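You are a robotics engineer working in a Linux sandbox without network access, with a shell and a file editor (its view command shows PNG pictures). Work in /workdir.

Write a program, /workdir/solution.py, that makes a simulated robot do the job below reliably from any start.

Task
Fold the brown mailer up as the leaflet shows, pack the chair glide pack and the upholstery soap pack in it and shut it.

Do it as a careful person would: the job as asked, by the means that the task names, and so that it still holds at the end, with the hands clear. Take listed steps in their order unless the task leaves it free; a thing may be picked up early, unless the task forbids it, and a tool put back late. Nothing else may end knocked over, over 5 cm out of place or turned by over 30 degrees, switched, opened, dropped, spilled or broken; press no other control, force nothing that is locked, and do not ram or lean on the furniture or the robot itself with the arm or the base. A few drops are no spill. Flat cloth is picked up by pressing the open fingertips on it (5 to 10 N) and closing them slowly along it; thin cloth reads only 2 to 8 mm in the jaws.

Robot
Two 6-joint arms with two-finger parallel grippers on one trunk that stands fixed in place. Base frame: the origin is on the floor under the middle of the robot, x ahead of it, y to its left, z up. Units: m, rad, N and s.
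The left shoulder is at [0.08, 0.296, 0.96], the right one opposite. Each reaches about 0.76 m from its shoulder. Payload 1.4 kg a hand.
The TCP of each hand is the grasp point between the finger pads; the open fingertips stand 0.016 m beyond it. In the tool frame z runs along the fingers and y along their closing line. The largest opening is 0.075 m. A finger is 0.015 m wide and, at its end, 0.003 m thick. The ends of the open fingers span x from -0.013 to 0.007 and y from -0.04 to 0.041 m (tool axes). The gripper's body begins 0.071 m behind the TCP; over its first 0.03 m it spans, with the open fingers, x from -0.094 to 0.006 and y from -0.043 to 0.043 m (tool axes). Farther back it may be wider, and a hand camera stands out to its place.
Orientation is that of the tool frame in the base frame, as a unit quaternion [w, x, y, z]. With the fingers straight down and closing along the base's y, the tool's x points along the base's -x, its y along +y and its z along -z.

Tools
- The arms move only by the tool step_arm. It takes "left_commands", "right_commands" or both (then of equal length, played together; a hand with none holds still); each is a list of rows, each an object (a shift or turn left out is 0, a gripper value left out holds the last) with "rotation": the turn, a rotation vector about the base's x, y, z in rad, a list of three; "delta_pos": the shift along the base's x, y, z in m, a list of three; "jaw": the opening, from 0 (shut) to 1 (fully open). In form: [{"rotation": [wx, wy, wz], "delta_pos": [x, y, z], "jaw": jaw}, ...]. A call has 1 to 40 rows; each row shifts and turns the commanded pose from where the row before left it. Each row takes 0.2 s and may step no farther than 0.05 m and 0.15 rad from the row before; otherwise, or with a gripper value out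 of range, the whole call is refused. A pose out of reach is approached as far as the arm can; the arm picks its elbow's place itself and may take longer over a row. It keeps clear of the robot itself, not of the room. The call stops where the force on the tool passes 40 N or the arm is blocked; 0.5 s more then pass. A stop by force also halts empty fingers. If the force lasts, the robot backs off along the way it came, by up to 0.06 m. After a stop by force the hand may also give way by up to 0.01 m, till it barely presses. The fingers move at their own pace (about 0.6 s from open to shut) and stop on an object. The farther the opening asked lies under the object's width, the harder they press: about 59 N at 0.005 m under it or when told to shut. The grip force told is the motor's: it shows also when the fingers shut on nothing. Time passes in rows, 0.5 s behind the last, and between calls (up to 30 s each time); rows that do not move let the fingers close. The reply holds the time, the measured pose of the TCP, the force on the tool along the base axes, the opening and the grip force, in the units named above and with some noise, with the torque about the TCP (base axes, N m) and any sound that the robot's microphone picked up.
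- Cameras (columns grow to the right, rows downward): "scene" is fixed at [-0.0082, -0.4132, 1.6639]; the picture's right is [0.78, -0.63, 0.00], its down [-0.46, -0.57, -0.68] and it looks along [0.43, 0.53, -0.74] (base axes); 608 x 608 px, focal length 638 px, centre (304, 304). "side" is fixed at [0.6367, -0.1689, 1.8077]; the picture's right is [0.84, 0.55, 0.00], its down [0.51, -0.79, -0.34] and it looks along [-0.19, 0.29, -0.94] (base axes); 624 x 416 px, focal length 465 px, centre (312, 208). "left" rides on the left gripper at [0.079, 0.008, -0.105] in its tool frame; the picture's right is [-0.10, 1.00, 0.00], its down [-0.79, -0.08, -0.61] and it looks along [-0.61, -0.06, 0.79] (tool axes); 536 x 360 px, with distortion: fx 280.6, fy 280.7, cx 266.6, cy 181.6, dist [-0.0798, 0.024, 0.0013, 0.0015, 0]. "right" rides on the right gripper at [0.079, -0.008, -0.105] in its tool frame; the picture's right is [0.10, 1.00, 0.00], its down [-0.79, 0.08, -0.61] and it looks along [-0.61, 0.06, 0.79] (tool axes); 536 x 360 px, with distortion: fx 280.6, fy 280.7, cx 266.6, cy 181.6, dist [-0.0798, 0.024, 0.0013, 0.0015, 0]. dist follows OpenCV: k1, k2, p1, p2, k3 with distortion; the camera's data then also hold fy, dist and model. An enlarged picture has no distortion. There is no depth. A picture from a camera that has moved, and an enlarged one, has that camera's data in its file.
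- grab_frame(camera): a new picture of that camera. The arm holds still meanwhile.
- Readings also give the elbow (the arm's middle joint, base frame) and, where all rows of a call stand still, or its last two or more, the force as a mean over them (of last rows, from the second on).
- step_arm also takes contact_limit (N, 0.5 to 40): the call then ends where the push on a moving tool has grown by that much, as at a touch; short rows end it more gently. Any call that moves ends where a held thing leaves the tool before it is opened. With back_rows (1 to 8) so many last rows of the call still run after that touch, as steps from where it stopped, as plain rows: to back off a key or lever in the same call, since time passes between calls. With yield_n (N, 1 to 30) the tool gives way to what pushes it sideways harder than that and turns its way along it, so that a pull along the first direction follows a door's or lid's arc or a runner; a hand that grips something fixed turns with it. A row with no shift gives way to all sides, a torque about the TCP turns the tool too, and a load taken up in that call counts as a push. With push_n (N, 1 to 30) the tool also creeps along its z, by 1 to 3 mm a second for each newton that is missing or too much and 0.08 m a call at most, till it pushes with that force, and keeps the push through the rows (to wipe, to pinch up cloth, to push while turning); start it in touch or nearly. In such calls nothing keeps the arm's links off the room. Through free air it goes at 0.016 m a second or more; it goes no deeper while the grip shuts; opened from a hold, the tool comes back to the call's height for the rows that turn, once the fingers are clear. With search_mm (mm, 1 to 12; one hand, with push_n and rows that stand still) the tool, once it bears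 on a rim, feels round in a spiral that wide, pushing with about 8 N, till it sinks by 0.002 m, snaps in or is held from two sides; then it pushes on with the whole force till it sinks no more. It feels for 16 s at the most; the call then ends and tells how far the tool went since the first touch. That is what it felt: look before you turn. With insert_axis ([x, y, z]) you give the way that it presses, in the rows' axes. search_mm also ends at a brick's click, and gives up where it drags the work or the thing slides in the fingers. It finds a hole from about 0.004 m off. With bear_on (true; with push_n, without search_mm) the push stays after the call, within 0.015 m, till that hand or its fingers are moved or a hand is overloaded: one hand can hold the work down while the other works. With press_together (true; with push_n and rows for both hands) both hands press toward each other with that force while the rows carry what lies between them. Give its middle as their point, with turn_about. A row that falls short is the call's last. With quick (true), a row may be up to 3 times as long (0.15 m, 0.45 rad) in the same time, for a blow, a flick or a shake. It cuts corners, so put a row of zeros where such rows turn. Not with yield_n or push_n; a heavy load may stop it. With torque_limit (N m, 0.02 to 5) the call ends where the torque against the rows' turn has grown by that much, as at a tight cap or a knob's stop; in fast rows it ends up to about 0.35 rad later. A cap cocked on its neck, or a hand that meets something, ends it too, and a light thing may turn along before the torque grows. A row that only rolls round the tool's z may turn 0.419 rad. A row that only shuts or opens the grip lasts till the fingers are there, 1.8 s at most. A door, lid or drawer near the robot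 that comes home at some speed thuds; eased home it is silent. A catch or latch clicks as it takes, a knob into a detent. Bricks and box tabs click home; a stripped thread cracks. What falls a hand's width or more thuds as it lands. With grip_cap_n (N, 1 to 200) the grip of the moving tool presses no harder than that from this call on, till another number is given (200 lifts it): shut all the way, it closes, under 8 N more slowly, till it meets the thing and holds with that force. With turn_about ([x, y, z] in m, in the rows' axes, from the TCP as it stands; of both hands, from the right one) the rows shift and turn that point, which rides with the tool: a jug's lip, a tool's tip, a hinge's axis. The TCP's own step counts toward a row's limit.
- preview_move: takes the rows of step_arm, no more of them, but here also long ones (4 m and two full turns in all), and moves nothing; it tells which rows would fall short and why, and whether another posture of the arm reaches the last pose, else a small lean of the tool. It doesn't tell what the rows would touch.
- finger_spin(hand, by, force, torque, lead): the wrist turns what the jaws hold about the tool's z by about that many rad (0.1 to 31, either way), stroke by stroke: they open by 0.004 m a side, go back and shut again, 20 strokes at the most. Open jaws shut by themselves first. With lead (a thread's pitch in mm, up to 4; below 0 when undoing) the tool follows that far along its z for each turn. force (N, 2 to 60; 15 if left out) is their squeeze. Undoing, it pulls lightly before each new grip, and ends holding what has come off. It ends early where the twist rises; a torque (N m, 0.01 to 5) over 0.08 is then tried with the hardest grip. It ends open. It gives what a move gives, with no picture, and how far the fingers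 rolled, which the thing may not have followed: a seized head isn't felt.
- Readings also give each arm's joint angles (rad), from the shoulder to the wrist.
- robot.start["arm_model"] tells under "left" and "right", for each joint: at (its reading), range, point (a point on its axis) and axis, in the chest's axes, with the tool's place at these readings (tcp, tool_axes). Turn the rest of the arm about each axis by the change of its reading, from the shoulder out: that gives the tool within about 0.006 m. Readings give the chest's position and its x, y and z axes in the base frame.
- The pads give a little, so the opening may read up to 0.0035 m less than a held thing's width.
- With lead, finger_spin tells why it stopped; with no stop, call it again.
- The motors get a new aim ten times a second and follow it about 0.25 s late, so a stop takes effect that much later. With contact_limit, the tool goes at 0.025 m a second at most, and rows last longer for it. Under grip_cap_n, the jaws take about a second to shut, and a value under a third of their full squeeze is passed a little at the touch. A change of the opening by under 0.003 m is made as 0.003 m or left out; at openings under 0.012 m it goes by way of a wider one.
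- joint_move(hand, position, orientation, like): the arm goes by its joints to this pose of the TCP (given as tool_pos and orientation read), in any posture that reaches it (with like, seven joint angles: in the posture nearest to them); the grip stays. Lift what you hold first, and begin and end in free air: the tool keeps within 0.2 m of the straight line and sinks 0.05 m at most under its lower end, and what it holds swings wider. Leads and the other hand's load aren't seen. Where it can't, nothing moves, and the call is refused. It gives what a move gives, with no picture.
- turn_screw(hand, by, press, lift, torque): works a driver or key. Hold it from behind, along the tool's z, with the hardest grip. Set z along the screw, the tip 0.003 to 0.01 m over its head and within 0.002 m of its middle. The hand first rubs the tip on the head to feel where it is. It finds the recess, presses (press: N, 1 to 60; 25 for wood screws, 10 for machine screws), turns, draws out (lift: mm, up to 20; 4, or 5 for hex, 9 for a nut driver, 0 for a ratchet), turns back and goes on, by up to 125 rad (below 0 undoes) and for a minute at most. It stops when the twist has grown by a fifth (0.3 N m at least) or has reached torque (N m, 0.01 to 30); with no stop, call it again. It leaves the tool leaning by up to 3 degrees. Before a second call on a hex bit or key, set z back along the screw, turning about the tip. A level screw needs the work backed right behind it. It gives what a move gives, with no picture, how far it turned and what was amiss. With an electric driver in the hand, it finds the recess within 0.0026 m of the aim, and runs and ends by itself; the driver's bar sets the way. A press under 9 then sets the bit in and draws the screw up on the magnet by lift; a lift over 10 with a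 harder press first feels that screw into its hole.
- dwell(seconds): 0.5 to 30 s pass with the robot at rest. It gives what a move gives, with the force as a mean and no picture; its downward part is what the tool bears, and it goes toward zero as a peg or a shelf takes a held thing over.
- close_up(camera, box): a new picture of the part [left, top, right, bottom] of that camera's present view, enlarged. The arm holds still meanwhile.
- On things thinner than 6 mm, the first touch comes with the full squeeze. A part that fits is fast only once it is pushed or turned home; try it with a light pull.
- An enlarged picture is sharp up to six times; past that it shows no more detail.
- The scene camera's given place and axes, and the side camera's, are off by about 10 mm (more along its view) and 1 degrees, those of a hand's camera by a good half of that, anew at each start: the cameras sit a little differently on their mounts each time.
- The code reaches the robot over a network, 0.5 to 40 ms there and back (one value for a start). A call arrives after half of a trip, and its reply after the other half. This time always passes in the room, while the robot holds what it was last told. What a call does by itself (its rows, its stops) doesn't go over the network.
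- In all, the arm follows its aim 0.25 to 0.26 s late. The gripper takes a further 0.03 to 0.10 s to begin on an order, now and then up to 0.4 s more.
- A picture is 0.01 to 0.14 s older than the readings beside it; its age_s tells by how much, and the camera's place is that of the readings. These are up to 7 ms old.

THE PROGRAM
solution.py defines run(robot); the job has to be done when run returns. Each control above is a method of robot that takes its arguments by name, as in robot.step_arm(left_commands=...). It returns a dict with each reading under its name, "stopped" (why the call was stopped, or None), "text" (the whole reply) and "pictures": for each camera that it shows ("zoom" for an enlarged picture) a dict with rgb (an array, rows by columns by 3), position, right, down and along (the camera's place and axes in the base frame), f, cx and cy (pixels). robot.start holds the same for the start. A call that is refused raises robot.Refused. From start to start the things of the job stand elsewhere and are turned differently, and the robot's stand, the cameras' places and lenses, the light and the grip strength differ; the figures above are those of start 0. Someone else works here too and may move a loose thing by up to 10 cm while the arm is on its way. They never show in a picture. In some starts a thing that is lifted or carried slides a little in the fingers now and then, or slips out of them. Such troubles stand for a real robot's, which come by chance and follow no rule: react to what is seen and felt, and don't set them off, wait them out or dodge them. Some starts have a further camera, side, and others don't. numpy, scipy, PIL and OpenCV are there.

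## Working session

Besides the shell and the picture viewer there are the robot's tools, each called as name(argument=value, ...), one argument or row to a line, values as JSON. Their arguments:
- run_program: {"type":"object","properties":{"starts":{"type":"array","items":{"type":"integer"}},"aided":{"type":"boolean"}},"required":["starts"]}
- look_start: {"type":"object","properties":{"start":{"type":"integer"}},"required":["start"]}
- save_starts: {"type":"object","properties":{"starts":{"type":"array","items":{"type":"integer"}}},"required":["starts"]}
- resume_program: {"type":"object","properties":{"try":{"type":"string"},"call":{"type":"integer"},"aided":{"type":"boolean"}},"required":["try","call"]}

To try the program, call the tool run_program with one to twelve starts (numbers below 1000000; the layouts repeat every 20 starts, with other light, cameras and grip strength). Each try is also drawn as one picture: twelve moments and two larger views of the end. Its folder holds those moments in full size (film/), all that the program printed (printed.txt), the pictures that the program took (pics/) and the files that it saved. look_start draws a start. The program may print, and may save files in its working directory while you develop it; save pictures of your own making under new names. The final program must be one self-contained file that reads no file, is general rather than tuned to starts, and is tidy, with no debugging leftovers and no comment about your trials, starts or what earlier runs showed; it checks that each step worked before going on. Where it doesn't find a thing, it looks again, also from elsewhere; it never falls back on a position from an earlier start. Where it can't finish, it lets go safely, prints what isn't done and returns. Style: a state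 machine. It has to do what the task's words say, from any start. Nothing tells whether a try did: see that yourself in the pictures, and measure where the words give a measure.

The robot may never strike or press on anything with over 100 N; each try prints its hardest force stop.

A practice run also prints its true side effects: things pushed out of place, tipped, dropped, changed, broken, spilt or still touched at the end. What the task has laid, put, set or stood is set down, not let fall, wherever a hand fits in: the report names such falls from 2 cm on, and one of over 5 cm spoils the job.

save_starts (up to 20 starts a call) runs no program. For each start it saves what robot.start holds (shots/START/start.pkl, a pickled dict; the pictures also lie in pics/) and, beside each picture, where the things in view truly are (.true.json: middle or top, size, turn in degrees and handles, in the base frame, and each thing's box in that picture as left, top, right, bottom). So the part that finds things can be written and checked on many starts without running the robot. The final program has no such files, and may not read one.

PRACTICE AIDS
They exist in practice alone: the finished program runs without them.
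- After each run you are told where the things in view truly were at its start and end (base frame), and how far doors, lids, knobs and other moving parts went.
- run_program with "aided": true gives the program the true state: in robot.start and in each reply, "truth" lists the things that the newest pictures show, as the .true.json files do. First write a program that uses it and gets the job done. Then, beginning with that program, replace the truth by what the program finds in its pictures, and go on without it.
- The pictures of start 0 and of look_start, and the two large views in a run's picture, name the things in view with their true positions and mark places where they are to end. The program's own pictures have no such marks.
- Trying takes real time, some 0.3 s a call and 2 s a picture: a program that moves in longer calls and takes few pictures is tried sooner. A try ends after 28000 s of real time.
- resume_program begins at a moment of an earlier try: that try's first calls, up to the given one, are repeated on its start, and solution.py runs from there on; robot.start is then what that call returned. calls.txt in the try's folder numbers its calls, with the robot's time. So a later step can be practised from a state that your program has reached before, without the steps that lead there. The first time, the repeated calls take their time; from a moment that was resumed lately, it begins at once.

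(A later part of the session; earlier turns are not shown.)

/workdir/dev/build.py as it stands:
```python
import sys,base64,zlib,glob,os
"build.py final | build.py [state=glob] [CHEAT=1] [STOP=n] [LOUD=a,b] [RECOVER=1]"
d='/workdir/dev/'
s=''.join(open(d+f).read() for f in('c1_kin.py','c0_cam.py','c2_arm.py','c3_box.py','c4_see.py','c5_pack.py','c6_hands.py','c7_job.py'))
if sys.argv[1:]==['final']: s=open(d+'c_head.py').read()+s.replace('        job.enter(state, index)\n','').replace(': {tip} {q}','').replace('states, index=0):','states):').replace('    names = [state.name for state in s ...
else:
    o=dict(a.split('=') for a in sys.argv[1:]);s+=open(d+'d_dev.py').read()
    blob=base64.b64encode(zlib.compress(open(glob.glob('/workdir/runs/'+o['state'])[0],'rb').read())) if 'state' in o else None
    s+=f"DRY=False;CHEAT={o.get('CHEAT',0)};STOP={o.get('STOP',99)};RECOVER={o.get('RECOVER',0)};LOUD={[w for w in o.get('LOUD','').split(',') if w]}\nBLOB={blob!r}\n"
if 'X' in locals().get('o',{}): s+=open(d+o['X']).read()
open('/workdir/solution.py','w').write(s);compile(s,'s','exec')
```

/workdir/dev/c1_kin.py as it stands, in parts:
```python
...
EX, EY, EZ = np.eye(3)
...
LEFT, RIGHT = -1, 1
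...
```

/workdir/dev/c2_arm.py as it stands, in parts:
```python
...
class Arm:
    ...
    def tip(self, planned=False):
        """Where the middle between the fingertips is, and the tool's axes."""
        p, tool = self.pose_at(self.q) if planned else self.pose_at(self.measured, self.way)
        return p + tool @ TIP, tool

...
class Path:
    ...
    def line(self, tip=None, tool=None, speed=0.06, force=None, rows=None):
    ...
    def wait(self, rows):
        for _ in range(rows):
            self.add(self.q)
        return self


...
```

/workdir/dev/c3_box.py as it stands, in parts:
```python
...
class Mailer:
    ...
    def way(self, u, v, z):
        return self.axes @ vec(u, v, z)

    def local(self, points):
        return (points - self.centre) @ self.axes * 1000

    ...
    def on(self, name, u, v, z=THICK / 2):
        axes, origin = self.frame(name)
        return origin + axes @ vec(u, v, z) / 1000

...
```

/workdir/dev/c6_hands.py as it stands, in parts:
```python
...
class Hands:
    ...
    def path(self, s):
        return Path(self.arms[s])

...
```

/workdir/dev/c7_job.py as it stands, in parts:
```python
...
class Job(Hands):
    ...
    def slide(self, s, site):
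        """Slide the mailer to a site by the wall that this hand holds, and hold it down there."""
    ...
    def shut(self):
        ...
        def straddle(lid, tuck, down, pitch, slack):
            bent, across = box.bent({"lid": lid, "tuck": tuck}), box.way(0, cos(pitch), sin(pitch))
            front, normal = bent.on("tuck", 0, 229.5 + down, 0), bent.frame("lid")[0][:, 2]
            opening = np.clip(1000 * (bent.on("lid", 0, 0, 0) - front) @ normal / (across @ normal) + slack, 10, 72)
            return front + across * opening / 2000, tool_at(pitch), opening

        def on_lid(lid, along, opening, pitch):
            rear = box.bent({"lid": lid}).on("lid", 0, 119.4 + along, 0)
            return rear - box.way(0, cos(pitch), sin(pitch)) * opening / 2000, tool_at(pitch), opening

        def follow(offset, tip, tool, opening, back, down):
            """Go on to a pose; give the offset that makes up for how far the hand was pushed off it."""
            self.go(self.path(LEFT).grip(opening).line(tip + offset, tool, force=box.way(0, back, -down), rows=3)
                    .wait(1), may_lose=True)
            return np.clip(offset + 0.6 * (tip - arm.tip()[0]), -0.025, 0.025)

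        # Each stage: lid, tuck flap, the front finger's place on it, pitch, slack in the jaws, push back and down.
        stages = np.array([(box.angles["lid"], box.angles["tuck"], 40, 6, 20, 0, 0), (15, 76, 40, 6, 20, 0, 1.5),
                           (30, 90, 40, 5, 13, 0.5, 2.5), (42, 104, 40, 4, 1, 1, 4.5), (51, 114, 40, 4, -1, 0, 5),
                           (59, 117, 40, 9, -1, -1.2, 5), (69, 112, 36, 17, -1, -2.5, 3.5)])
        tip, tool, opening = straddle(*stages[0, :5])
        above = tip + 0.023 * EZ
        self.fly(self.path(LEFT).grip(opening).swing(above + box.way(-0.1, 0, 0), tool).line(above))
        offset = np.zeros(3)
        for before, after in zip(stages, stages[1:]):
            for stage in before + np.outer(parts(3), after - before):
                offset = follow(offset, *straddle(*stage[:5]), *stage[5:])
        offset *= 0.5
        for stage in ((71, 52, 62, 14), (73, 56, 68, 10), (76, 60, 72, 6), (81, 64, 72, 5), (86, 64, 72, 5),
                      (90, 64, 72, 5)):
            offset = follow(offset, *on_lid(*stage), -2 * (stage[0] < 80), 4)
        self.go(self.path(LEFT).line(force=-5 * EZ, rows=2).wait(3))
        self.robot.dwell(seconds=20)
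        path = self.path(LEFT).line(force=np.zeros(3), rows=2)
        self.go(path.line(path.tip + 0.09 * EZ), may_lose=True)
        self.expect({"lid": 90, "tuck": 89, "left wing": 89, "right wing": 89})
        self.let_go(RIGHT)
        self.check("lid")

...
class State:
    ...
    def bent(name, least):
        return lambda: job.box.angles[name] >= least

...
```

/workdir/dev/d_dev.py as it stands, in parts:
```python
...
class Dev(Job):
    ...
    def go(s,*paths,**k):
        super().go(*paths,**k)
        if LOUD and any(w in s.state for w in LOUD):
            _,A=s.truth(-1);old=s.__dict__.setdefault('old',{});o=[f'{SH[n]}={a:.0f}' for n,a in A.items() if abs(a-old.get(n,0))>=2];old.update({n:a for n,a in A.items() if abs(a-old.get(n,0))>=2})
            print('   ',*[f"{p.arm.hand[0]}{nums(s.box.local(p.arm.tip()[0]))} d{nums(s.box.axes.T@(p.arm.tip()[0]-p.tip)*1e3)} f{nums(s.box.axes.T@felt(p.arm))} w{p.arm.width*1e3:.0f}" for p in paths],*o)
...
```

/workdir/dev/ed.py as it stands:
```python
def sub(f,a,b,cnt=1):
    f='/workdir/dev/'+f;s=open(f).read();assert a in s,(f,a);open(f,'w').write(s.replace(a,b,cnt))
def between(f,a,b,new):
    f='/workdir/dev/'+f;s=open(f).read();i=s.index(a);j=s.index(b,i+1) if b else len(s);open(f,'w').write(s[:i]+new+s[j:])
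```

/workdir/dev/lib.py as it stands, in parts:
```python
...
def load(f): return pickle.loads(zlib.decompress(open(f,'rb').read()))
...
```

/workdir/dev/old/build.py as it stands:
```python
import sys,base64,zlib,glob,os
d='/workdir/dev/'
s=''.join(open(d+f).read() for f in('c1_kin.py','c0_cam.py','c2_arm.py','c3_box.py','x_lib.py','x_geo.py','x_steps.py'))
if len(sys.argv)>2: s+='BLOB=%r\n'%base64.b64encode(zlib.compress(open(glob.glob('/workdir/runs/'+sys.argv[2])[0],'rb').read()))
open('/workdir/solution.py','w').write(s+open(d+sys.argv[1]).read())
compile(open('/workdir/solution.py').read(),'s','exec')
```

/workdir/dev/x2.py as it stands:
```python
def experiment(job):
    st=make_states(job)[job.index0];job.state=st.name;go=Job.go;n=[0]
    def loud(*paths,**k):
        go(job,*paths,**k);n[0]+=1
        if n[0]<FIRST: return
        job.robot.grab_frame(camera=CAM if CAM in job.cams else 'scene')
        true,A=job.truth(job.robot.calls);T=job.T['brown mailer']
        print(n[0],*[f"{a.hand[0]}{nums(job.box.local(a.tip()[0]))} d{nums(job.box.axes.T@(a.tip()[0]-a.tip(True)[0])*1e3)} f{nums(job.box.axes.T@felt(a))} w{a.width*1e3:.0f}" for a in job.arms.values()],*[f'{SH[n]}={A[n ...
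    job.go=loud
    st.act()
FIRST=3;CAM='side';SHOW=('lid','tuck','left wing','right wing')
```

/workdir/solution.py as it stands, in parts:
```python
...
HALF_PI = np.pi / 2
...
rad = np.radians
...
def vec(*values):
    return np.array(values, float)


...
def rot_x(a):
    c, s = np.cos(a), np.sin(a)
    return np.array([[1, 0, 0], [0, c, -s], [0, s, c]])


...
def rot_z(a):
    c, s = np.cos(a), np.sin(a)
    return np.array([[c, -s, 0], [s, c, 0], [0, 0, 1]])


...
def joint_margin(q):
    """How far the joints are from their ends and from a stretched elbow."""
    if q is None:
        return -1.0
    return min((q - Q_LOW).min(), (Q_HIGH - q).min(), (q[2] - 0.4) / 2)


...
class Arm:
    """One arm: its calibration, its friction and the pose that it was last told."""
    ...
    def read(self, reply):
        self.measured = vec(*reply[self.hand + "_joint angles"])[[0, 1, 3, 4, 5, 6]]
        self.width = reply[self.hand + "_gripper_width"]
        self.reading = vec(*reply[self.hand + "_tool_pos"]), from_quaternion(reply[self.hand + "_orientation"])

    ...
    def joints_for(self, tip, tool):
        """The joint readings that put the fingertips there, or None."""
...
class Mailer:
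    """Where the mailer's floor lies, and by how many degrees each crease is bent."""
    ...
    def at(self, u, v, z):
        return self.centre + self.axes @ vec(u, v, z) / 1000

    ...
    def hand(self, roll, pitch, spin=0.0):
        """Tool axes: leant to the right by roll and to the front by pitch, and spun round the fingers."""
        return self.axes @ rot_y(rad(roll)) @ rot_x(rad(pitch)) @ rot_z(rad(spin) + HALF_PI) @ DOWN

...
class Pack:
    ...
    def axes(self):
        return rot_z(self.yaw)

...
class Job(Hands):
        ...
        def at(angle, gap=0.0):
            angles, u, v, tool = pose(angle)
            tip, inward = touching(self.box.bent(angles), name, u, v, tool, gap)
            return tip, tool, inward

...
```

resume_program(
  try="095_start34",
  call=343,
  aided=true,
)

```text
start 34: the program ran to its end; ended at 1171 s after 73 calls; force stops 0; side effects: none; picture: runs/100_start34/film.png
truly, at the start (base frame, m): brown mailer middle [0.314, 0.233, 0.741], turned -125.0 degrees; chair glide pack middle [0.588, -0.175, 0.749], turned 80.0 degrees; brown mailer inside top [0.318, 0.231, 0.743], turned -125.0 degrees; upholstery soap pack middle [0.453, -0.119, 0.749], turned 110.0 degrees; brown mailer front wall middle [0.242, 0.283, 0.741], turned to 0.0 degrees (shut 90.0, open 0.0); brown mailer back wall middle [0.387, 0.182, 0.741], turned to -0.0 degrees (shut 90.0, open 0.0); brown mailer left outer wall middle [0.386, 0.335, 0.741], turned to -0.0 degrees (shut 90.0, open 0.0); brown mailer left front ear middle [0.309, 0.377, 0.741], turned to -0.0 degrees (shut 90.0, open 0.0); brown mailer right outer wall middle [0.243, 0.13, 0.741], turned to -0.0 degrees (shut 90.0, open 0.0); brown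 mailer right front ear middle [0.177, 0.188, 0.741], turned to -0.0 degrees (shut 90.0, open 0.0); brown mailer left back ear middle [0.451, 0.277, 0.741], turned to 0.0 degrees (shut 90.0, open 0.0); brown mailer left wall top middle [0.406, 0.364, 0.741], turned to 0.0 degrees (shut 90.0, open 0.0); brown mailer right back ear middle [0.319, 0.089, 0.741], turned to 0.0 degrees (shut 90.0, open 0.0); brown mailer right wall top middle [0.223, 0.102, 0.741], turned to 0.0 degrees (shut 90.0, open 0.0); brown mailer left inner wall middle [0.426, 0.392, 0.741], turned to 0.0 degrees (shut 90.0, open 0.0); brown mailer lid middle [0.457, 0.133, 0.741], turned to -0.0 degrees (shut 90.0, open 0.0)
truly, at the end (base frame, m): brown mailer middle [0.424, 0.169, 0.741], turned -89.0 degrees; chair glide pack middle [0.426, 0.212, 0.752], turned 2.0 degrees; brown mailer inside top [0.428, 0.169, 0.743], turned -89.0 degrees; upholstery soap pack middle [0.427, 0.145, 0.752], turned 3.0 degrees; brown mailer right lid wing middle [0.423, 0.087, 0.818], turned to 90.4 degrees (shut 90.0, open 0.0); brown mailer right wall top middle [0.427, 0.079, 0.804], turned to 94.2 degrees (shut 90.0, open 0.0); brown mailer left lid wing middle [0.419, 0.252, 0.818], turned to 88.9 degrees (shut 90.0, open 0.0); brown mailer left wall top middle [0.422, 0.259, 0.805], turned to 85.9 degrees (shut 90.0, open 0.0); brown mailer right outer wall middle [0.427, 0.076, 0.773], turned to 89.6 degrees (shut 90.0, open 0.0); brown mailer left outer wall middle [0.422, 0.263, 0.773], turned to 89.6 degrees (shut 90.0, open 0.0); brown mailer right inner wall middle [0.427, 0.082, 0.773], turned to 86.2 degrees (shut 90.0, open 0.0); brown mailer left inner wall middle [0.422, 0.256, 0.774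], turned to 93.5 degrees (shut 90.0, open 0.0); brown mailer tuck flap middle [0.366, 0.168, 0.858], turned to 59.4 degrees (shut 90.0, open 0.0); brown mailer lid middle [0.435, 0.17, 0.837], turned to 52.7 degrees (shut 90.0, open 0.0); teal lint roller middle [0.4, 0.555, 0.832], turned -90.0 degrees; white tray middle [0.285, -0.135, 0.752], turned -90.0 degrees
truly, parts that move: brown mailer front wall turns from 90 (shut) to 0 (open) degrees: 0 at the start, 0 to 90.2 on the way, 90.2 at the end; brown mailer back wall turns from 90 (shut) to 0 (open) degrees: -0 at the start, -0 to 91.2 on the way, 91 at the end; brown mailer left outer wall turns from 90 (shut) to 0 (open) degrees: -0 at the start, -0 to 89.6 on the way, 89.6 at the end; brown mailer left front ear turns from 90 (shut) to 0 (open) degrees: -0 at the start, -0 to 89.5 on the way, 89.5 at the end; brown mailer right outer wall turns from 90 (shut) to 0 (open) degrees: -0 at the start, -0 to 90.4 on the way, 89.6 at the end; brown mailer right front ear turns from 90 (shut) to 0 (open) degrees: -0 at the start, -0 to -0 on the way, -0 at the end; brown mailer left back ear turns from 90 (shut) to 0 (open) degrees: 0 at the start, 0 to 89.5 on the way, 89.5 at the end; brown mailer left wall top turns from 90 (shut) to 0 (open) degrees: 0 at the start, 0 to 85.9 on the way, 85.9 at the end
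7 L=27 T=111 lw=85 rw=90 (1,-0) z1 0
15 l(2,-12,118) d(-3,11,6) f(1,0,-6) w51 r(98,1,58) d(2,1,-3) f(1,-1,-13) w17 L=38 T=112 lw=87 rw=90 (1,-0) z1 0
16 l(3,-18,109) d(-0,6,4) f(0,0,-6) w52 r(98,1,58) d(2,1,-3) f(1,-1,-13) w17 L=47 T=107 lw=88 rw=90 (1,-0) z1 0
17 l(2,-23,100) d(0,-2,1) f(-0,0,-5) w53 r(98,1,58) d(2,1,-3) f(1,-1,-13) w17 L=57 T=102 lw=88 rw=90 (1,-0) z1 0
18 l(1,-28,91) d(0,-14,-5) f(-1,1,-4) w56 r(98,1,58) d(2,1,-2) f(1,-1,-13) w17 L=67 T=86 lw=88 rw=90 (1,-0) z1 0
19 l(1,-29,89) d(1,-23,-8) f(-0,2,-4) w56 r(98,1,58) d(2,1,-2) f(1,-1,-13) w17 L=70 T=83 lw=89 rw=90 (1,-0) z1 0
20 l(-0,-29,86) d(0,-33,-10) f(-1,3,-4) w56 r(98,1,57) d(2,1,-3) f(1,-1,-13) w17 L=73 T=78 lw=89 rw=90 (1,-0) z1 0
21 l(-0,-29,83) d(-0,-41,-12) f(-0,4,-4) w56 r(98,1,57) d(2,1,-3) f(1,-1,-13) w17 L=77 T=75 lw=89 rw=90 (1,-0) z1 0
22 l(-2,-28,76) d(-2,-38,-19) f(-1,2,-1) w56 r(98,1,57) d(2,1,-3) f(1,-1,-13) w17 L=83 T=68 lw=89 rw=90 (1,-0) z1 0
23 l(-4,-31,76) d(-5,-38,-20) f(-1,2,-0) w56 r(98,1,57) d(2,1,-3) f(1,-1,-13) w17 L=82 T=68 lw=89 rw=90 (1,-0) z1 0
24 l(-5,-33,74) d(-8,-38,-21) f(-0,1,-1) w56 r(98,1,57) d(2,1,-3) f(1,-1,-13) w17 L=82 T=68 lw=89 rw=90 (1,-0) z1 0
25 l(-4,-34,73) d(-7,-24,-13) f(0,1,-2) w62 r(98,1,58) d(2,1,-3) f(1,-1,-13) w17 L=82 T=64 lw=89 rw=90 (1,-0) z1 0
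26 l(-2,-33,77) d(-8,-23,-12) f(1,0,-2) w68 r(98,1,58) d(2,1,-3) f(1,-1,-13) w17 L=78 T=64 lw=89 rw=90 (1,-0) z1 0
27 l(-2,-33,79) d(-8,-18,-10) f(1,-1,-2) w72 r(98,1,58) d(2,1,-3) f(1,-1,-13) w17 L=78 T=64 lw=89 rw=90 (1,-0) z1 0
28 l(-0,-31,78) d(-8,-9,-7) f(1,1,-2) w72 r(98,1,58) d(2,1,-3) f(1,-1,-13) w17 L=79 T=64 lw=89 rw=90 (1,-0) z1 0
29 l(-0,-32,72) d(-8,-3,-4) f(1,0,-2) w72 r(98,1,58) d(2,1,-3) f(1,-1,-13) w17 L=84 T=63 lw=89 rw=90 (1,-0) z1 0
30 l(0,-33,70) d(-8,3,1) f(1,0,-5) w72 r(98,1,58) d(2,1,-3) f(1,-1,-13) w17 L=85 T=60 lw=89 rw=90 (1,-0) z1 0
31 l(0,-33,69) d(-7,3,0) f(1,-0,-6) w72 r(98,1,58) d(2,1,-3) f(1,-1,-13) w17 L=85 T=59 lw=89 rw=90 (1,-0) z1 0
32 l(3,-30,159) d(-5,6,-0) f(1,-1,0) w72 r(98,1,58) d(2,1,-3) f(1,-1,-13) w17 L=53 T=59 lw=89 rw=90 (1,-0) z1 0
33 l(2,-34,159) d(-6,2,-1) f(1,-0,-0) w72 r(117,-6,106) d(-3,3,1) f(2,-1,1) w16 L=53 T=59 lw=89 rw=90 (1,-0) z1 0
34 l(2,-33,159) d(-6,3,0) f(1,-0,-0) w72 r(192,-20,136) d(-3,0,1) f(0,0,1) w0 L=53 T=59 lw=89 rw=90 (1,-0) z1 0
35 l(-196,-19,135) d(-1,1,-0) f(0,-0,-0) w0 r(192,-20,136) d(-3,0,1) f(0,0,1) w0 L=53 T=59 lw=89 rw=90 (1,-0) z1 0
  look70 417/449 moved(2,1)y0.1 L=55 T=56 | err(1,1)y0.7 L:53 rt:94 ri:86
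```

```bash
cd /workdir/runs/100_start34; cut -c1-220 printed.txt | sed -n 9,26p
```

```text
10 l(-2,14,166) d(-7,2,0) f(1,0,-2) w59 r(98,1,57) d(2,1,-3) f(1,-1,-12) w17 L=13 T=92 lw=83 rw=90 (1,-0) z1 0
11 l(0,4,155) d(-6,1,-0) f(1,0,-2) w59 r(98,1,57) d(2,1,-3) f(1,-1,-12) w17 L=18 T=97 lw=83 rw=90 (1,-0) z1 0
12 l(1,-1,145) d(-6,3,0) f(1,0,-3) w59 r(98,1,57) d(2,1,-3) f(1,-1,-12) w17 L=19 T=102 lw=83 rw=90 (1,-0) z1 0
13 l(1,-2,138) d(-5,8,3) f(1,-0,-4) w56 r(98,2,58) d(2,2,-3) f(1,-1,-13) w17 L=22 T=107 lw=83 rw=90 (1,-0) z1 0
14 l(1,-6,130) d(-4,11,6) f(1,-0,-6) w54 r(98,2,58) d(2,2,-3) f(1,-1,-13) w17 L=27 T=111 lw=85 rw=90 (1,-0) z1 0
15 l(2,-12,118) d(-3,11,6) f(1,0,-6) w51 r(98,1,58) d(2,1,-3) f(1,-1,-13) w17 L=38 T=112 lw=87 rw=90 (1,-0) z1 0
16 l(3,-18,109) d(-0,6,4) f(0,0,-6) w52 r(98,1,58) d(2,1,-3) f(1,-1,-13) w17 L=47 T=107 lw=88 rw=90 (1,-0) z1 0
17 l(2,-23,100) d(0,-2,1) f(-0,0,-5) w53 r(98,1,58) d(2,1,-3) f(1,-1,-13) w17 L=57 T=102 lw=88 rw=90 (1,-0) z1 0
18 l(1,-28,91) d(0,-14,-5) f(-1,1,-4) w56 r(98,1,58) d(2,1,-2) f(1,-1,-13) w17 L=67 T=86 lw=88 rw=90 (1,-0) z1 0
19 l(1,-29,89) d(1,-23,-8) f(-0,2,-4) w56 r(98,1,58) d(2,1,-2) f(1,-1,-13) w17 L=70 T=83 lw=89 rw=90 (1,-0) z1 0
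20 l(-0,-29,86) d(0,-33,-10) f(-1,3,-4) w56 r(98,1,57) d(2,1,-3) f(1,-1,-13) w17 L=73 T=78 lw=89 rw=90 (1,-0) z1 0
21 l(-0,-29,83) d(-0,-41,-12) f(-0,4,-4) w56 r(98,1,57) d(2,1,-3) f(1,-1,-13) w17 L=77 T=75 lw=89 rw=90 (1,-0) z1 0
22 l(-2,-28,76) d(-2,-38,-19) f(-1,2,-1) w56 r(98,1,57) d(2,1,-3) f(1,-1,-13) w17 L=83 T=68 lw=89 rw=90 (1,-0) z1 0
23 l(-4,-31,76) d(-5,-38,-20) f(-1,2,-0) w56 r(98,1,57) d(2,1,-3) f(1,-1,-13) w17 L=82 T=68 lw=89 rw=90 (1,-0) z1 0
24 l(-5,-33,74) d(-8,-38,-21) f(-0,1,-1) w56 r(98,1,57) d(2,1,-3) f(1,-1,-13) w17 L=82 T=68 lw=89 rw=90 (1,-0) z1 0
25 l(-4,-34,73) d(-7,-24,-13) f(0,1,-2) w62 r(98,1,58) d(2,1,-3) f(1,-1,-13) w17 L=82 T=64 lw=89 rw=90 (1,-0) z1 0
26 l(-2,-33,77) d(-8,-23,-12) f(1,0,-2) w68 r(98,1,58) d(2,1,-3) f(1,-1,-13) w17 L=78 T=64 lw=89 rw=90 (1,-0) z1 0
27 l(-2,-33,79) d(-8,-18,-10) f(1,-1,-2) w72 r(98,1,58) d(2,1,-3) f(1,-1,-13) w17 L=78 T=64 lw=89 rw=90 (1,-0) z1 0
```

```bash
cd /workdir/dev; python3 - <<'E'
from ed import *
between('c7_job.py','        # Each stage: lid, tuck flap,','        tip, tool, opening = straddle(*stages','''        # Each stage: lid, tuck flap, the front finger's place on it, pitch, slack in the jaws, and the push down.
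        # Once both fingertips bear on the card, the hand rolls with the lid so that they need not slide.
        stages = np.array([(box.angles["lid"], box.angles["tuck"], 42, 6, 20, 0), (9, 86, 43, 6, 20, 3),
                           (19, 102, 44, 5, 13, 4), (30, 112, 44, 4, 1, 5), (42, 119, 44, 13, -1, 4.5),
                           (54, 123, 44, 24, -1, 4), (66, 123, 43, 35, -1, 3.5)])
''')
sub('c7_job.py','def follow(offset, tip, tool, opening, back, down):','def follow(offset, tip, tool, opening, down):')
sub('c7_job.py','''force=box.way(0, back, -down), rows=3)
                    .wait(1), may_lose=True)
            return np.clip(offset + 0.6 * (tip - arm.tip()[0]), -0.025, 0.025)''','''force=-down * EZ, rows=3).wait(1),
                    may_lose=True)
            return np.clip(0.85 * offset + 0.6 * (tip - arm.tip()[0]), -0.025, 0.025)''')
sub('c7_job.py','*straddle(*stage[:5]), *stage[5:])','*straddle(*stage[:5]), stage[5])')
between('c7_job.py','        for stage in ((71, 52, 62, 14)','        self.go(self.path(LEFT).line(force=-5 * EZ','''        for stage in ((67, 70, 52, 25), (69, 70, 62, 15), (73, 68, 72, 8), (79, 66, 72, 5), (85, 64, 72, 5),
                      (90, 64, 72, 5)):
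            offset = follow(offset, *on_lid(*stage), 4)
''')
E
cat dr.sh; python3 build.py; timeout 500 ./dr.sh 24 24 3 10 17 7 2>&1 | cut -c1-200 | tail -30
```

```text
#!/bin/bash
# dr.sh first last layouts...
export OMP_NUM_THREADS=1; cd /workdir/dev; a=$1; b=$2; shift 2; L=("$@"); h=$(( (${#L[@]}+1)/2 ))
python3 dry.py $a $b ${L[@]:0:$h} > /tmp/d1.txt 2>&1 & python3 dry.py $a $b ${L[@]:$h} > /tmp/d2.txt 2>&1; wait; cat /tmp/d1.txt /tmp/d2.txt | grep -v "^Trace\|^Unfin"
3 [0.382 0.098] 622 s  
      
10 [0.486 0.294] 621 s  
      
17 [0.434 0.294] 615 s  
      
7 [0.534 0.15 ] 614 s  
      
```

```bash
cd /workdir/dev; cat dry.py | head -95; sed -i 's/^FIRST=3/FIRST=7/' x2.py; python3 build.py state='095_start34/343.state' X=x2.py
```

```text
import sys,pickle,os,traceback,numpy as np
exec(compile(open('/workdir/solution.py').read(),'solution.py','exec'));DRY=True
src=open('/workdir/dev/old/x_geo.py').read();FING=FINGER;exec(src[:src.index('def panel_dist')].replace("_box(.06,.1,.024,-.095,-.135)","_box(.063,.097,.018,-.092,-.128)"))
LAY=pickle.load(open('/workdir/dev/layouts.pkl','rb'))
for k,m in zip(range(20,24),((.382,.294),(.52,.294),(.534,.098),(.534,.22))):
    l=LAY[0];d=vec(*m,.74)-l['mat'];LAY[k]=dict(C=l['C']+d,yaw=l['yaw'],mat=l['mat']+d,packs={n:dict(p,centre=p['centre']+d*[.3,1,0]) for n,p in l['packs'].items()}) if isinstance(LAY,dict) else None
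def panel_dist(box,P,name):
    A,t=box.frame(name);Q=(P-t)@A*1e3;a=PANELS[name][3];Q=Q[np.abs(Q[:,2])<30]
    if not len(Q): return 99
    d=np.roll(a,-1,0)-a;w=Q[:,None,:2]-a;s=np.clip((w*d).sum(2)/(d*d).sum(1),0,1);e=np.linalg.norm(w-s[...,None]*d,axis=2).min(1)
    cr=((a[:,1]>Q[:,None,1])!=((a+d)[:,1]>Q[:,None,1]))&(w[...,0]<d[:,0]*w[...,1]/(d[:,1]+1e-12));e[cr.sum(1)%2==1]=0
    return np.hypot(e,np.maximum(np.abs(Q[:,2]-1.5)-1.5,0)).min()
def clearance(job,st,moving,free):
    H={h:hand_pts(job.arms[h],*st[h]) for h in st};o={};D=job.true_mat-[.534,.146,.74]
    l,r=H[LEFT],H[RIGHT];A=np.vstack(l[:2])[::2];B=np.vstack(r[:2])[::2];tb=cKDTree(B);q=lambda t,P:t.query(P,distance_upper_bound=.11)[0].min()
    o['hands']=1e3*min(q(tb,A),q(cKDTree(r[1]),l[1])-.015,q(tb,l[2])-.04,q(cKDTree(r[2]),A)-.04,q(cKDTree(r[2]),l[2])-.08)
    for s in moving:
        f,b,k,shaft=H[s];h=NAME[s][0];P=np.vstack([f,b]);qq=st[s][0]
        o[h+':table']=1e3*(b[:,2].min()-.74);
        o[h+':plate']=1e3*np.hypot(np.maximum(P[:,0]-.17,0),np.maximum(np.abs(P[:,2]-.87)-.02,0)).min()
        cyl=lambda P:np.hypot(np.maximum(np.linalg.norm((P-D)[:,:2]-[.55,.455],axis=1)-np.where(P[:,2]<.83,.034,.022),0),np.maximum(P[:,2]-.923,0)).min()
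        o[h+':roller']=1e3*cyl(P);o[h+':armroller']=1e3*(cyl(k)-.04);Q=P-D
        o[h+':tray']=1e3*np.linalg.norm(np.maximum(np.abs(Q-[.435,-.235,.752])-[.108,.108,.013],0),axis=1).min()+8
        Z=Q[(Q[:,1]>-.05)&(Q[:,2]<1.02)];o[h+':leaflet']=1e3*(((Z-[.75,0,.74])@[-.87,0,.5]).min(initial=1))
        for p in job.packs:
            t=job.lay['packs'][p.name]
            if not p.packed and not job.state.startswith('pack'): o[h+':pack']=min(o.get(h+':pack',99),8+1e3*np.linalg.norm(np.maximum(np.abs((P-t['centre'])@rot_z(rad(t['yaw'])))-p.size/2,0),axis=1).min())
        if free and job.box is not None and job.holding.get(LEFT)!='flap':
            for n in PANELS: o[h+'~'+n]=panel_dist(job.box,P,n)+6
    return o
import inspect
BAD={}
_jf=Arm.joints_for
def jf(a,tip,tool):
    q=_jf(a,tip,tool);fr=sys._getframe(1)
    if fr.f_code.co_name not in('line','swing'): return q
    m=300*joint_margin(q);what='J%d'%(1+np.minimum(np.minimum(q-Q_LOW,Q_HIGH-q),[9,9,(q[2]-.4)/2,9,9,9]).argmin()) if q is not None else 'far'
    d=0
    while q is None or q[2]<.4: d+=.005;q=_jf(a,tip+d*unit(arm_root(a.hand)-tip),tool);m=-d*1e3;what='far'
    if m<15:
        while fr.f_code.co_name in('line','swing','travel','swivel','come_to','backed_out','pinch','tilt','<genexpr>','follow'): fr=fr.f_back
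        k=f'[{job.i}]{fr.f_code.co_name[:6]}:{fr.f_lineno}:{a.hand[0]}{what}';BAD[k]=min(BAD.get(k,99),m)
    return np.clip(q,Q_LOW,Q_HIGH)
Arm.joints_for=jf
class Mock:
    class Refused(Exception): pass
    def __init__(s,n): s.start=pickle.load(open(f'/workdir/shots/{n%20}/start.pkl','rb'));s.t=0
    def __getattr__(s,n):
        def f(**k):
            s.t+=.5+.2*len(k.get('left_commands',k.get('right_commands',[])))+k.get('seconds',0);r={'stopped':None,'heard':'click'}
            for a in s.job.arms.values():
                q=a.q;h=a.hand;r[h+'_joint angles']=[q[0],q[1],0,*q[2:]];r[h+'_gripper_width']=max(a.jaw*.075,s.job.w);r[h+'_tool_pos']=[0,0,0];r[h+'_orientation']=[1,0,0,0]
            return r
        return f
class Dry(Job):
    w=.002;free=False
    def enter(s,state,i):
        if i>=LAST: raise Halt
        s.state=state.name;s.i=i;s.w=.002
    def find(s):
        s.found=True
        s.fly(*(s.path(h).grip(0).travel(*s.standby(h)) for h in s.arms));s.box=Mailer(s.lay['C'],rot_z(rad(s.lay['yaw'])));s.mat=s.true_mat;s.sight_blank(3)
    def sight_blank(s,n):
        for h in s.arms:
            for p in s.viewpoints(h,n): s.fly(s.path(h).travel(*p))
            s.fly(s.path(h).travel(*s.standby(h)))
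    def view(s,c): return None
    def lies_inside(s,p,u,roll): s.fly(s.path(RIGHT).line(s.box.at(u,-6,105),s.box.hand(roll,31)).grip(75,2));p.centre=s.box.at(u,0,12);p.yaw=s.box.yaw+HALF_PI;return True
    def turn_pack(s,p):
        print('turn',p.name);super().turn_pack(p);t=s.lay['packs'][p.name];h=arm_root('right')-p.centre;off=np.degrees(wrap(2*(np.arctan2(h[1],h[0])-rad(t['yaw'])))/2);t['yaw']+=np.sign(off)*30
    def measure(s,v,moved,fixed): return s.box.bent({'back':66}) if 'left back ear' in moved else s.box
    def pinch(s,h,*a): s.w=.008 if a[4]=='side wall' else .002;super().pinch(h,*a)
    def pick(s,p):
        t=s.lay['packs'][p.name];s.w=p.size[1]
        def loc(*a): p.centre,p.yaw=vec(*t['centre']),rad(t['yaw']);return True
        p.locate=loc;p.fit=1;l=super().pick(p);s.W.setdefault(s.i,{})['lean']=-l if l>36 else 99;return l
    def fly(s,*p,**k): s.free=True;super().fly(*p,**k);s.free=False
    def go(s,*paths,**k):
        st={h:(a.q,a.jaw) for h,a in s.arms.items()};n=max(len(p.rows) for p in paths);side={a:h for h,a in s.arms.items()};W=s.W.setdefault(s.i,{})
        for j in list(range(1,n,3))+[n-1] if s.i>=FIRST else():
            for p in paths:
                if p.rows: st[side[p.arm]]=p.rows[min(j,len(p.rows)-1)][:2]
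            for key,v in clearance(s,st,[side[p.arm] for p in paths],s.free).items(): W[key]=min(W.get(key,1e9),v)
        super().go(*paths,**k)
    def recover(s): traceback.print_exc(limit=-3);raise Halt
FIRST,LAST=int(sys.argv[1]),int(sys.argv[2])
for n in map(int,sys.argv[3:]):
    m=Mock(n);job=Dry(m);m.job=job;job.lay=LAY[n];job.W={};job.true_mat=job.lay['mat']
    try: work(job,make_states(job))
    except Halt: pass
    print(n,job.true_mat[:2],round(m.t),'s',' '.join(f'[{i}] '+' '.join(f'{k}={v:.0f}' for k,v in W.items() if v<12) for i,W in job.W.items() if min(W.values(),default=99)<12),'\n     ',' '.join(f'{k}={v:.0f}' for k,v in BAD.items()),flush=True);BAD.clear()
```

resume_program(
  try="095_start34",
  call=343,
  aided=true,
)

```text
start 34: the program crashed; ended at 1184 s after 79 calls; force stops 0; side effects: mailer lid is still touched; mailer flap is still touched; picture: runs/101_start34/film.png
truly, at the start (base frame, m): brown mailer middle [0.314, 0.233, 0.741], turned -125.0 degrees; chair glide pack middle [0.588, -0.175, 0.749], turned 80.0 degrees; brown mailer inside top [0.318, 0.231, 0.743], turned -125.0 degrees; upholstery soap pack middle [0.453, -0.119, 0.749], turned 110.0 degrees; brown mailer front wall middle [0.242, 0.283, 0.741], turned to 0.0 degrees (shut 90.0, open 0.0); brown mailer back wall middle [0.387, 0.182, 0.741], turned to -0.0 degrees (shut 90.0, open 0.0); brown mailer left outer wall middle [0.386, 0.335, 0.741], turned to -0.0 degrees (shut 90.0, open 0.0); brown mailer left front ear middle [0.309, 0.377, 0.741], turned to -0.0 degrees (shut 90.0, open 0.0); brown mailer right outer wall middle [0.243, 0.13, 0.741], turned to -0.0 degrees (shut 90.0, open 0.0); brown mailer right front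 ear middle [0.177, 0.188, 0.741], turned to -0.0 degrees (shut 90.0, open 0.0); brown mailer left back ear middle [0.451, 0.277, 0.741], turned to 0.0 degrees (shut 90.0, open 0.0); brown mailer left wall top middle [0.406, 0.364, 0.741], turned to 0.0 degrees (shut 90.0, open 0.0); brown mailer right back ear middle [0.319, 0.089, 0.741], turned to 0.0 degrees (shut 90.0, open 0.0); brown mailer right wall top middle [0.223, 0.102, 0.741], turned to 0.0 degrees (shut 90.0, open 0.0); brown mailer left inner wall middle [0.426, 0.392, 0.741], turned to 0.0 degrees (shut 90.0, open 0.0); brown mailer lid middle [0.457, 0.133, 0.741], turned to -0.0 degrees (shut 90.0, open 0.0)
truly, at the end (base frame, m): brown mailer middle [0.431, 0.268, 0.782], turned 3.0 degrees; chair glide pack middle [0.385, 0.282, 0.785], turned 93.0 degrees; brown mailer inside top [0.431, 0.272, 0.781], turned 3.0 degrees; upholstery soap pack middle [0.452, 0.289, 0.78], turned 93.0 degrees; brown mailer tuck flap middle [0.428, 0.378, 0.9], turned to 109.1 degrees (shut 90.0, open 0.0); brown mailer lid middle [0.427, 0.379, 0.848], turned to 6.3 degrees (shut 90.0, open 0.0); brown mailer left lid wing middle [0.345, 0.354, 0.861], turned to 88.1 degrees (shut 90.0, open 0.0); brown mailer left wall top middle [0.34, 0.301, 0.835], turned to 86.3 degrees (shut 90.0, open 0.0); brown mailer right lid wing middle [0.51, 0.363, 0.858], turned to 90.2 degrees (shut 90.0, open 0.0); brown mailer back wall middle [0.427, 0.333, 0.775], turned to 89.8 degrees (shut 90.0, open 0.0); brown mailer left inner wall middle [0.344, 0.283, 0.81], turned to 93.0 degrees (shut 90.0, open 0.0); brown mailer left outer wall middle [0.337, 0.282, 0.81], turned to 89.6 degrees (shut 90.0, open 0.0); brown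 mailer left front ear middle [0.342, 0.256, 0.827], turned to 89.5 degrees (shut 90.0, open 0.0); brown mailer front wall middle [0.433, 0.241, 0.841], turned to 90.1 degrees (shut 90.0, open 0.0); brown mailer right wall top middle [0.52, 0.31, 0.831], turned to 94.9 degrees (shut 90.0, open 0.0); brown mailer right inner wall middle [0.517, 0.291, 0.806], turned to 85.1 degrees (shut 90.0, open 0.0)
truly, parts that move: brown mailer front wall turns from 90 (shut) to 0 (open) degrees: 0 at the start, 0 to 90.2 on the way, 90.1 at the end; brown mailer back wall turns from 90 (shut) to 0 (open) degrees: -0 at the start, -0 to 91.2 on the way, 89.8 at the end; brown mailer left outer wall turns from 90 (shut) to 0 (open) degrees: -0 at the start, -0 to 89.6 on the way, 89.6 at the end; brown mailer left front ear turns from 90 (shut) to 0 (open) degrees: -0 at the start, -0 to 89.5 on the way, 89.5 at the end; brown mailer right outer wall turns from 90 (shut) to 0 (open) degrees: -0 at the start, -0 to 90.4 on the way, 89.6 at the end; brown mailer right front ear turns from 90 (shut) to 0 (open) degrees: -0 at the start, -0 to -0 on the way, -0 at the end; brown mailer left back ear turns from 90 (shut) to 0 (open) degrees: 0 at the start, 0 to 89.5 on the way, 89.5 at the end; brown mailer left wall top turns from 90 (shut) to 0 (open) degrees: 0 at the start, 0 to 86.3 on the way, 86.3 at the end
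lw=88 rw=90 (-1,-16) z1 0
25 l(2,-14,90) d(3,25,16) f(0,-5,-2) w51 r(96,-1,58) d(-0,-1,-2) f(2,-0,-13) w17 L=34 T=124 lw=88 rw=90 (-1,-16) z1 0
26 l(1,-18,92) d(3,37,20) f(1,-5,-5) w62 r(96,-1,58) d(-0,-1,-2) f(2,-0,-13) w17 L=30 T=107 lw=88 rw=90 (-1,-16) z1 0
27 l(1,-23,89) d(3,45,23) f(2,-4,-8) w71 r(96,-1,58) d(-0,-1,-2) f(2,-0,-13) w17 L=32 T=98 lw=88 rw=90 (-1,-17) z1 0
28 l(1,-19,86) d(3,49,28) f(3,-3,-12) w71 r(96,-1,57) d(0,-1,-3) f(2,-1,-13) w17 L=30 T=103 lw=88 rw=90 (-1,-17) z1 0
29 l(1,-16,83) d(3,51,36) f(4,-0,-18) w71 r(96,-1,57) d(0,-1,-3) f(2,-1,-13) w17 L=35 T=103 lw=88 rw=90 (-1,-16) z1 0
30 l(0,-14,80) d(3,54,41) f(5,2,-22) w71 r(96,-1,57) d(0,-1,-3) f(2,-1,-13) w17 L=39 T=103 lw=88 rw=90 (-1,-16) z1 0
31 l(0,-14,79) d(3,54,41) f(5,1,-23) w71 r(96,-1,57) d(0,-1,-4) f(2,-1,-13) w17 L=39 T=103 lw=88 rw=90 (-1,-16) z2 0
32 l(-5,-48,125) d(-3,20,-4) f(-0,-4,5) w71 r(93,-6,58) d(-3,-6,-3) f(2,0,-13) w17 L=15 T=114 lw=88 rw=90 (-3,-53) z9 5
33 l(-3,-66,127) d(-1,2,-1) f(-0,-0,0) w71 r(120,-8,103) d(-1,1,-2) f(1,-0,1) w16 L=15 T=103 lw=88 rw=90 (3,-68) z2 0
34 l(-3,-67,127) d(-1,1,-1) f(-0,-0,0) w71 r(195,-22,133) d(-0,-2,-2) f(0,-0,1) w0 L=15 T=102 lw=88 rw=90 (4,-68) z2 0
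35 l(-194,-22,132) d(1,-2,-3) f(-0,-1,-0) w54 r(195,-22,133) d(-0,-2,-2) f(0,-0,1) w0 L=6 T=109 lw=88 rw=90 (-98,10) z42 36
  look70 LOST  | err(-12,-98)y-91.4 tilt36 L:6 T:109 rt:95 ri:85
Traceback (most recent call last):
  File "solution.py", line 2084, in run
    if 'experiment' in globals(): return experiment(job)
                                         ~~~~~~~~~~^^^^^
  File "solution.py", line 2101, in experiment
    st.act()
    ~~~~~~^^
  File "solution.py", line 1877, in shut
    self.check("lid")
    ~~~~~~~~~~^^^^^^^
  File "solution.py", line 1276, in check
    self.look(moved, self.held_creases())
    ~~~~~~~~~^^^^^^^^^^^^^^^^^^^^^^^^^^^^
  File "solution.py", line 1149, in look
    self.box = self.measure(views, moved, fixed)
               ~~~~~~~~~~~~^^^^^^^^^^^^^^^^^^^^^
  File "solution.py", line 2053, in measure
    if got is None: raise Unfinished('the mailer was not seen where it should be')
                    ^^^^^^^^^^^^^^^^^^^^^^^^^^^^^^^^^^^^^^^^^^^^^^^^^^^^^^^^^^^^^^
<run_path>.Unfinished: the mailer was not seen where it should be
```

```bash
cd /workdir/runs/101_start34; cut -c1-220 printed.txt | sed -n 1,14p
```

```text
  look69 537/644 moved(1,2)y-0.8  | err(-1,-0)y0.6 
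7 l(-4,39,194) d(-4,-6,-1) f(0,1,-1) w59 r(99,1,58) d(3,1,-3) f(0,-0,-13) w17 L=2 T=75 lw=83 rw=90 (1,0) z1 0
8 l(-3,33,183) d(-6,-6,-4) f(1,1,-2) w62 r(98,0,58) d(2,0,-2) f(1,-1,-13) w17 L=5 T=84 lw=83 rw=90 (1,0) z1 0
9 l(-3,28,173) d(-7,-7,-5) f(1,1,-2) w65 r(98,0,58) d(2,0,-2) f(1,-1,-13) w17 L=8 T=92 lw=83 rw=90 (1,0) z1 0
10 l(-3,22,165) d(-9,-7,-5) f(1,1,-2) w62 r(98,0,58) d(2,0,-2) f(1,-1,-13) w17 L=10 T=96 lw=83 rw=90 (1,0) z1 0
11 l(-3,17,158) d(-9,-6,-4) f(1,1,-3) w62 r(98,0,58) d(2,0,-2) f(1,-1,-13) w17 L=13 T=101 lw=83 rw=90 (1,0) z1 0
12 l(-0,12,147) d(-7,-5,-7) f(1,0,-2) w60 r(98,1,58) d(2,1,-2) f(1,-1,-13) w17 L=9 T=101 lw=83 rw=90 (1,0) z1 0
  stop stopped in row 3 (left hand): the held thing left the tool; the commanded pose is now the measured one
13 l(-0,21,147) d(-6,9,-1) f(1,-1,-3) w55 r(98,0,58) d(2,0,-3) f(1,-1,-13) w17 L=4 T=108 lw=83 rw=90 (1,-1) z2 0
14 l(-0,18,145) d(-5,20,7) f(1,-2,-6) w55 r(98,0,58) d(2,0,-2) f(1,-1,-13) w17 L=5 T=110 lw=83 rw=90 (1,-1) z1 0
15 l(0,15,142) d(-4,30,18) f(2,-2,-9) w55 r(98,0,58) d(2,0,-2) f(1,-1,-13) w17 L=7 T=111 lw=83 rw=90 (1,-1) z1 0
16 l(0,10,138) d(-3,36,27) f(3,-1,-13) w55 r(98,0,57) d(2,0,-3) f(1,-1,-13) w17 L=11 T=112 lw=83 rw=90 (1,-1) z1 0
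  stop stopped in row 4 (left hand): the held thing left the tool; the commanded pose is now the measured one
17 l(-1,3,114) d(-4,36,16) f(2,-5,-6) w46 r(98,-0,58) d(2,-0,-3) f(1,-0,-13) w17 L=18 T=130 lw=83 rw=90 (-1,-7) z1 0
```

```bash
cd /workdir/dev; cat > t5.py <<'E'
import pickle
exec(open('/workdir/solution.py').read().split('# ---- development')[0])
st=pickle.load(open('/workdir/shots/0/start.pkl','rb'));a=Arm('left',st)
for my in(.098,.2,.294):
  for X in(.425,.40,.38):
    box=Mailer(vec(X,my-.08,.74),rot_z(-HALF_PI))
    o=[]
    for roll in(-22,-10,0):
      for p in(6,0,-6,-12):
        tool=box.axes@rot_x(rad(p))@box.axes.T@box.hand(roll,0,-90)
        o.append(min(joint_margin(a.joints_for(box.at(0,v,z),tool)) for v,z in((55,225),(40,190),(25,155))))
      o.append(np.nan)
    print(my,X,np.round(o,2))
E
python3 t5.py
```

```text
0.098 0.425 [ 0.14 -1.   -1.   -1.     nan -1.   -1.   -1.   -1.     nan -1.   -1.
 -1.   -1.     nan]
0.098 0.4 [ 0.27  0.08 -1.   -1.     nan -0.05 -1.   -1.   -1.     nan -1.   -1.
 -1.   -1.     nan]
0.098 0.38 [ 0.34  0.18 -0.06 -1.     nan  0.09 -1.   -1.   -1.     nan -1.   -1.
 -1.   -1.     nan]
0.2 0.425 [ 0.29  0.09 -0.21 -1.     nan  0.14 -0.11 -1.   -1.     nan -0.02 -1.
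 -1.   -1.     nan]
0.2 0.4 [ 0.36  0.18 -0.01 -0.29   nan  0.22  0.03 -0.22 -1.     nan  0.09 -0.13
 -1.   -1.     nan]
0.2 0.38 [ 0.4   0.24  0.07 -0.12   nan  0.27  0.1  -0.09 -0.38   nan  0.14 -0.03
 -0.26 -1.     nan]
0.294 0.425 [ 0.25  0.07 -0.15 -1.     nan  0.21  0.01 -0.23 -1.     nan  0.15 -0.05
 -0.36 -1.     nan]
0.294 0.4 [ 0.31  0.14 -0.04 -0.24   nan  0.26  0.09 -0.09 -0.32   nan  0.21  0.04
 -0.15 -0.43   nan]
0.294 0.38 [ 0.34  0.18  0.02 -0.15   nan  0.3   0.14 -0.02 -0.2    nan  0.24  0.09
 -0.07 -0.26   nan]
```

```bash
cd /workdir/dev; python3 - <<'E'
from ed import *
between('c7_job.py','        stages = np.array([(box.angles["lid"]','        tip, tool, opening = straddle(*stages','''        stages = np.array([(box.angles["lid"], box.angles["tuck"], 33, 6, 18, 0), (7, 88, 33, 5, 18, 3),
                           (9, 102, 35, 3, 13, 3.5), (12, 109, 38, 3, 1, 4), (22, 119, 44, 3, -1, 5.5),
                           (35, 122, 44, 8, -1, 5), (51, 123, 44, 21, -1, 4), (66, 123, 43, 35, -1, 3.5)])
''')
E
cat >> x2.py <<'E'
def depth(job,A):
    a=job.arms[LEFT];p,T=a.tip();b=job.box.bent({k:A[k] for k in('lid','tuck')});c=b.local(b.on('tuck',0,229.5))[1:];y=T[:,1]*np.sign(T[:,1]@b.way(0,1,0))*a.width/2
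    return 'a%.0f b%.0f'%tuple(np.linalg.norm(b.local(p+k*y)[1:]-c) for k in(-1,1))
E
sed -i "s/,T\['tilt'\])/,T['tilt'],depth(job,A) if 'lid' in A and 'tuck' in A else '')/; s/SHOW=('lid','tuck','left wing','right wing')/SHOW=('lid','tuck')/; s/for a in job.arms.values()\]/for a in [job.arms[LEFT]]]/" x2.py; python3 build.py state='095_start34/343.state' X=x2.py
```

```text
(no output)
```

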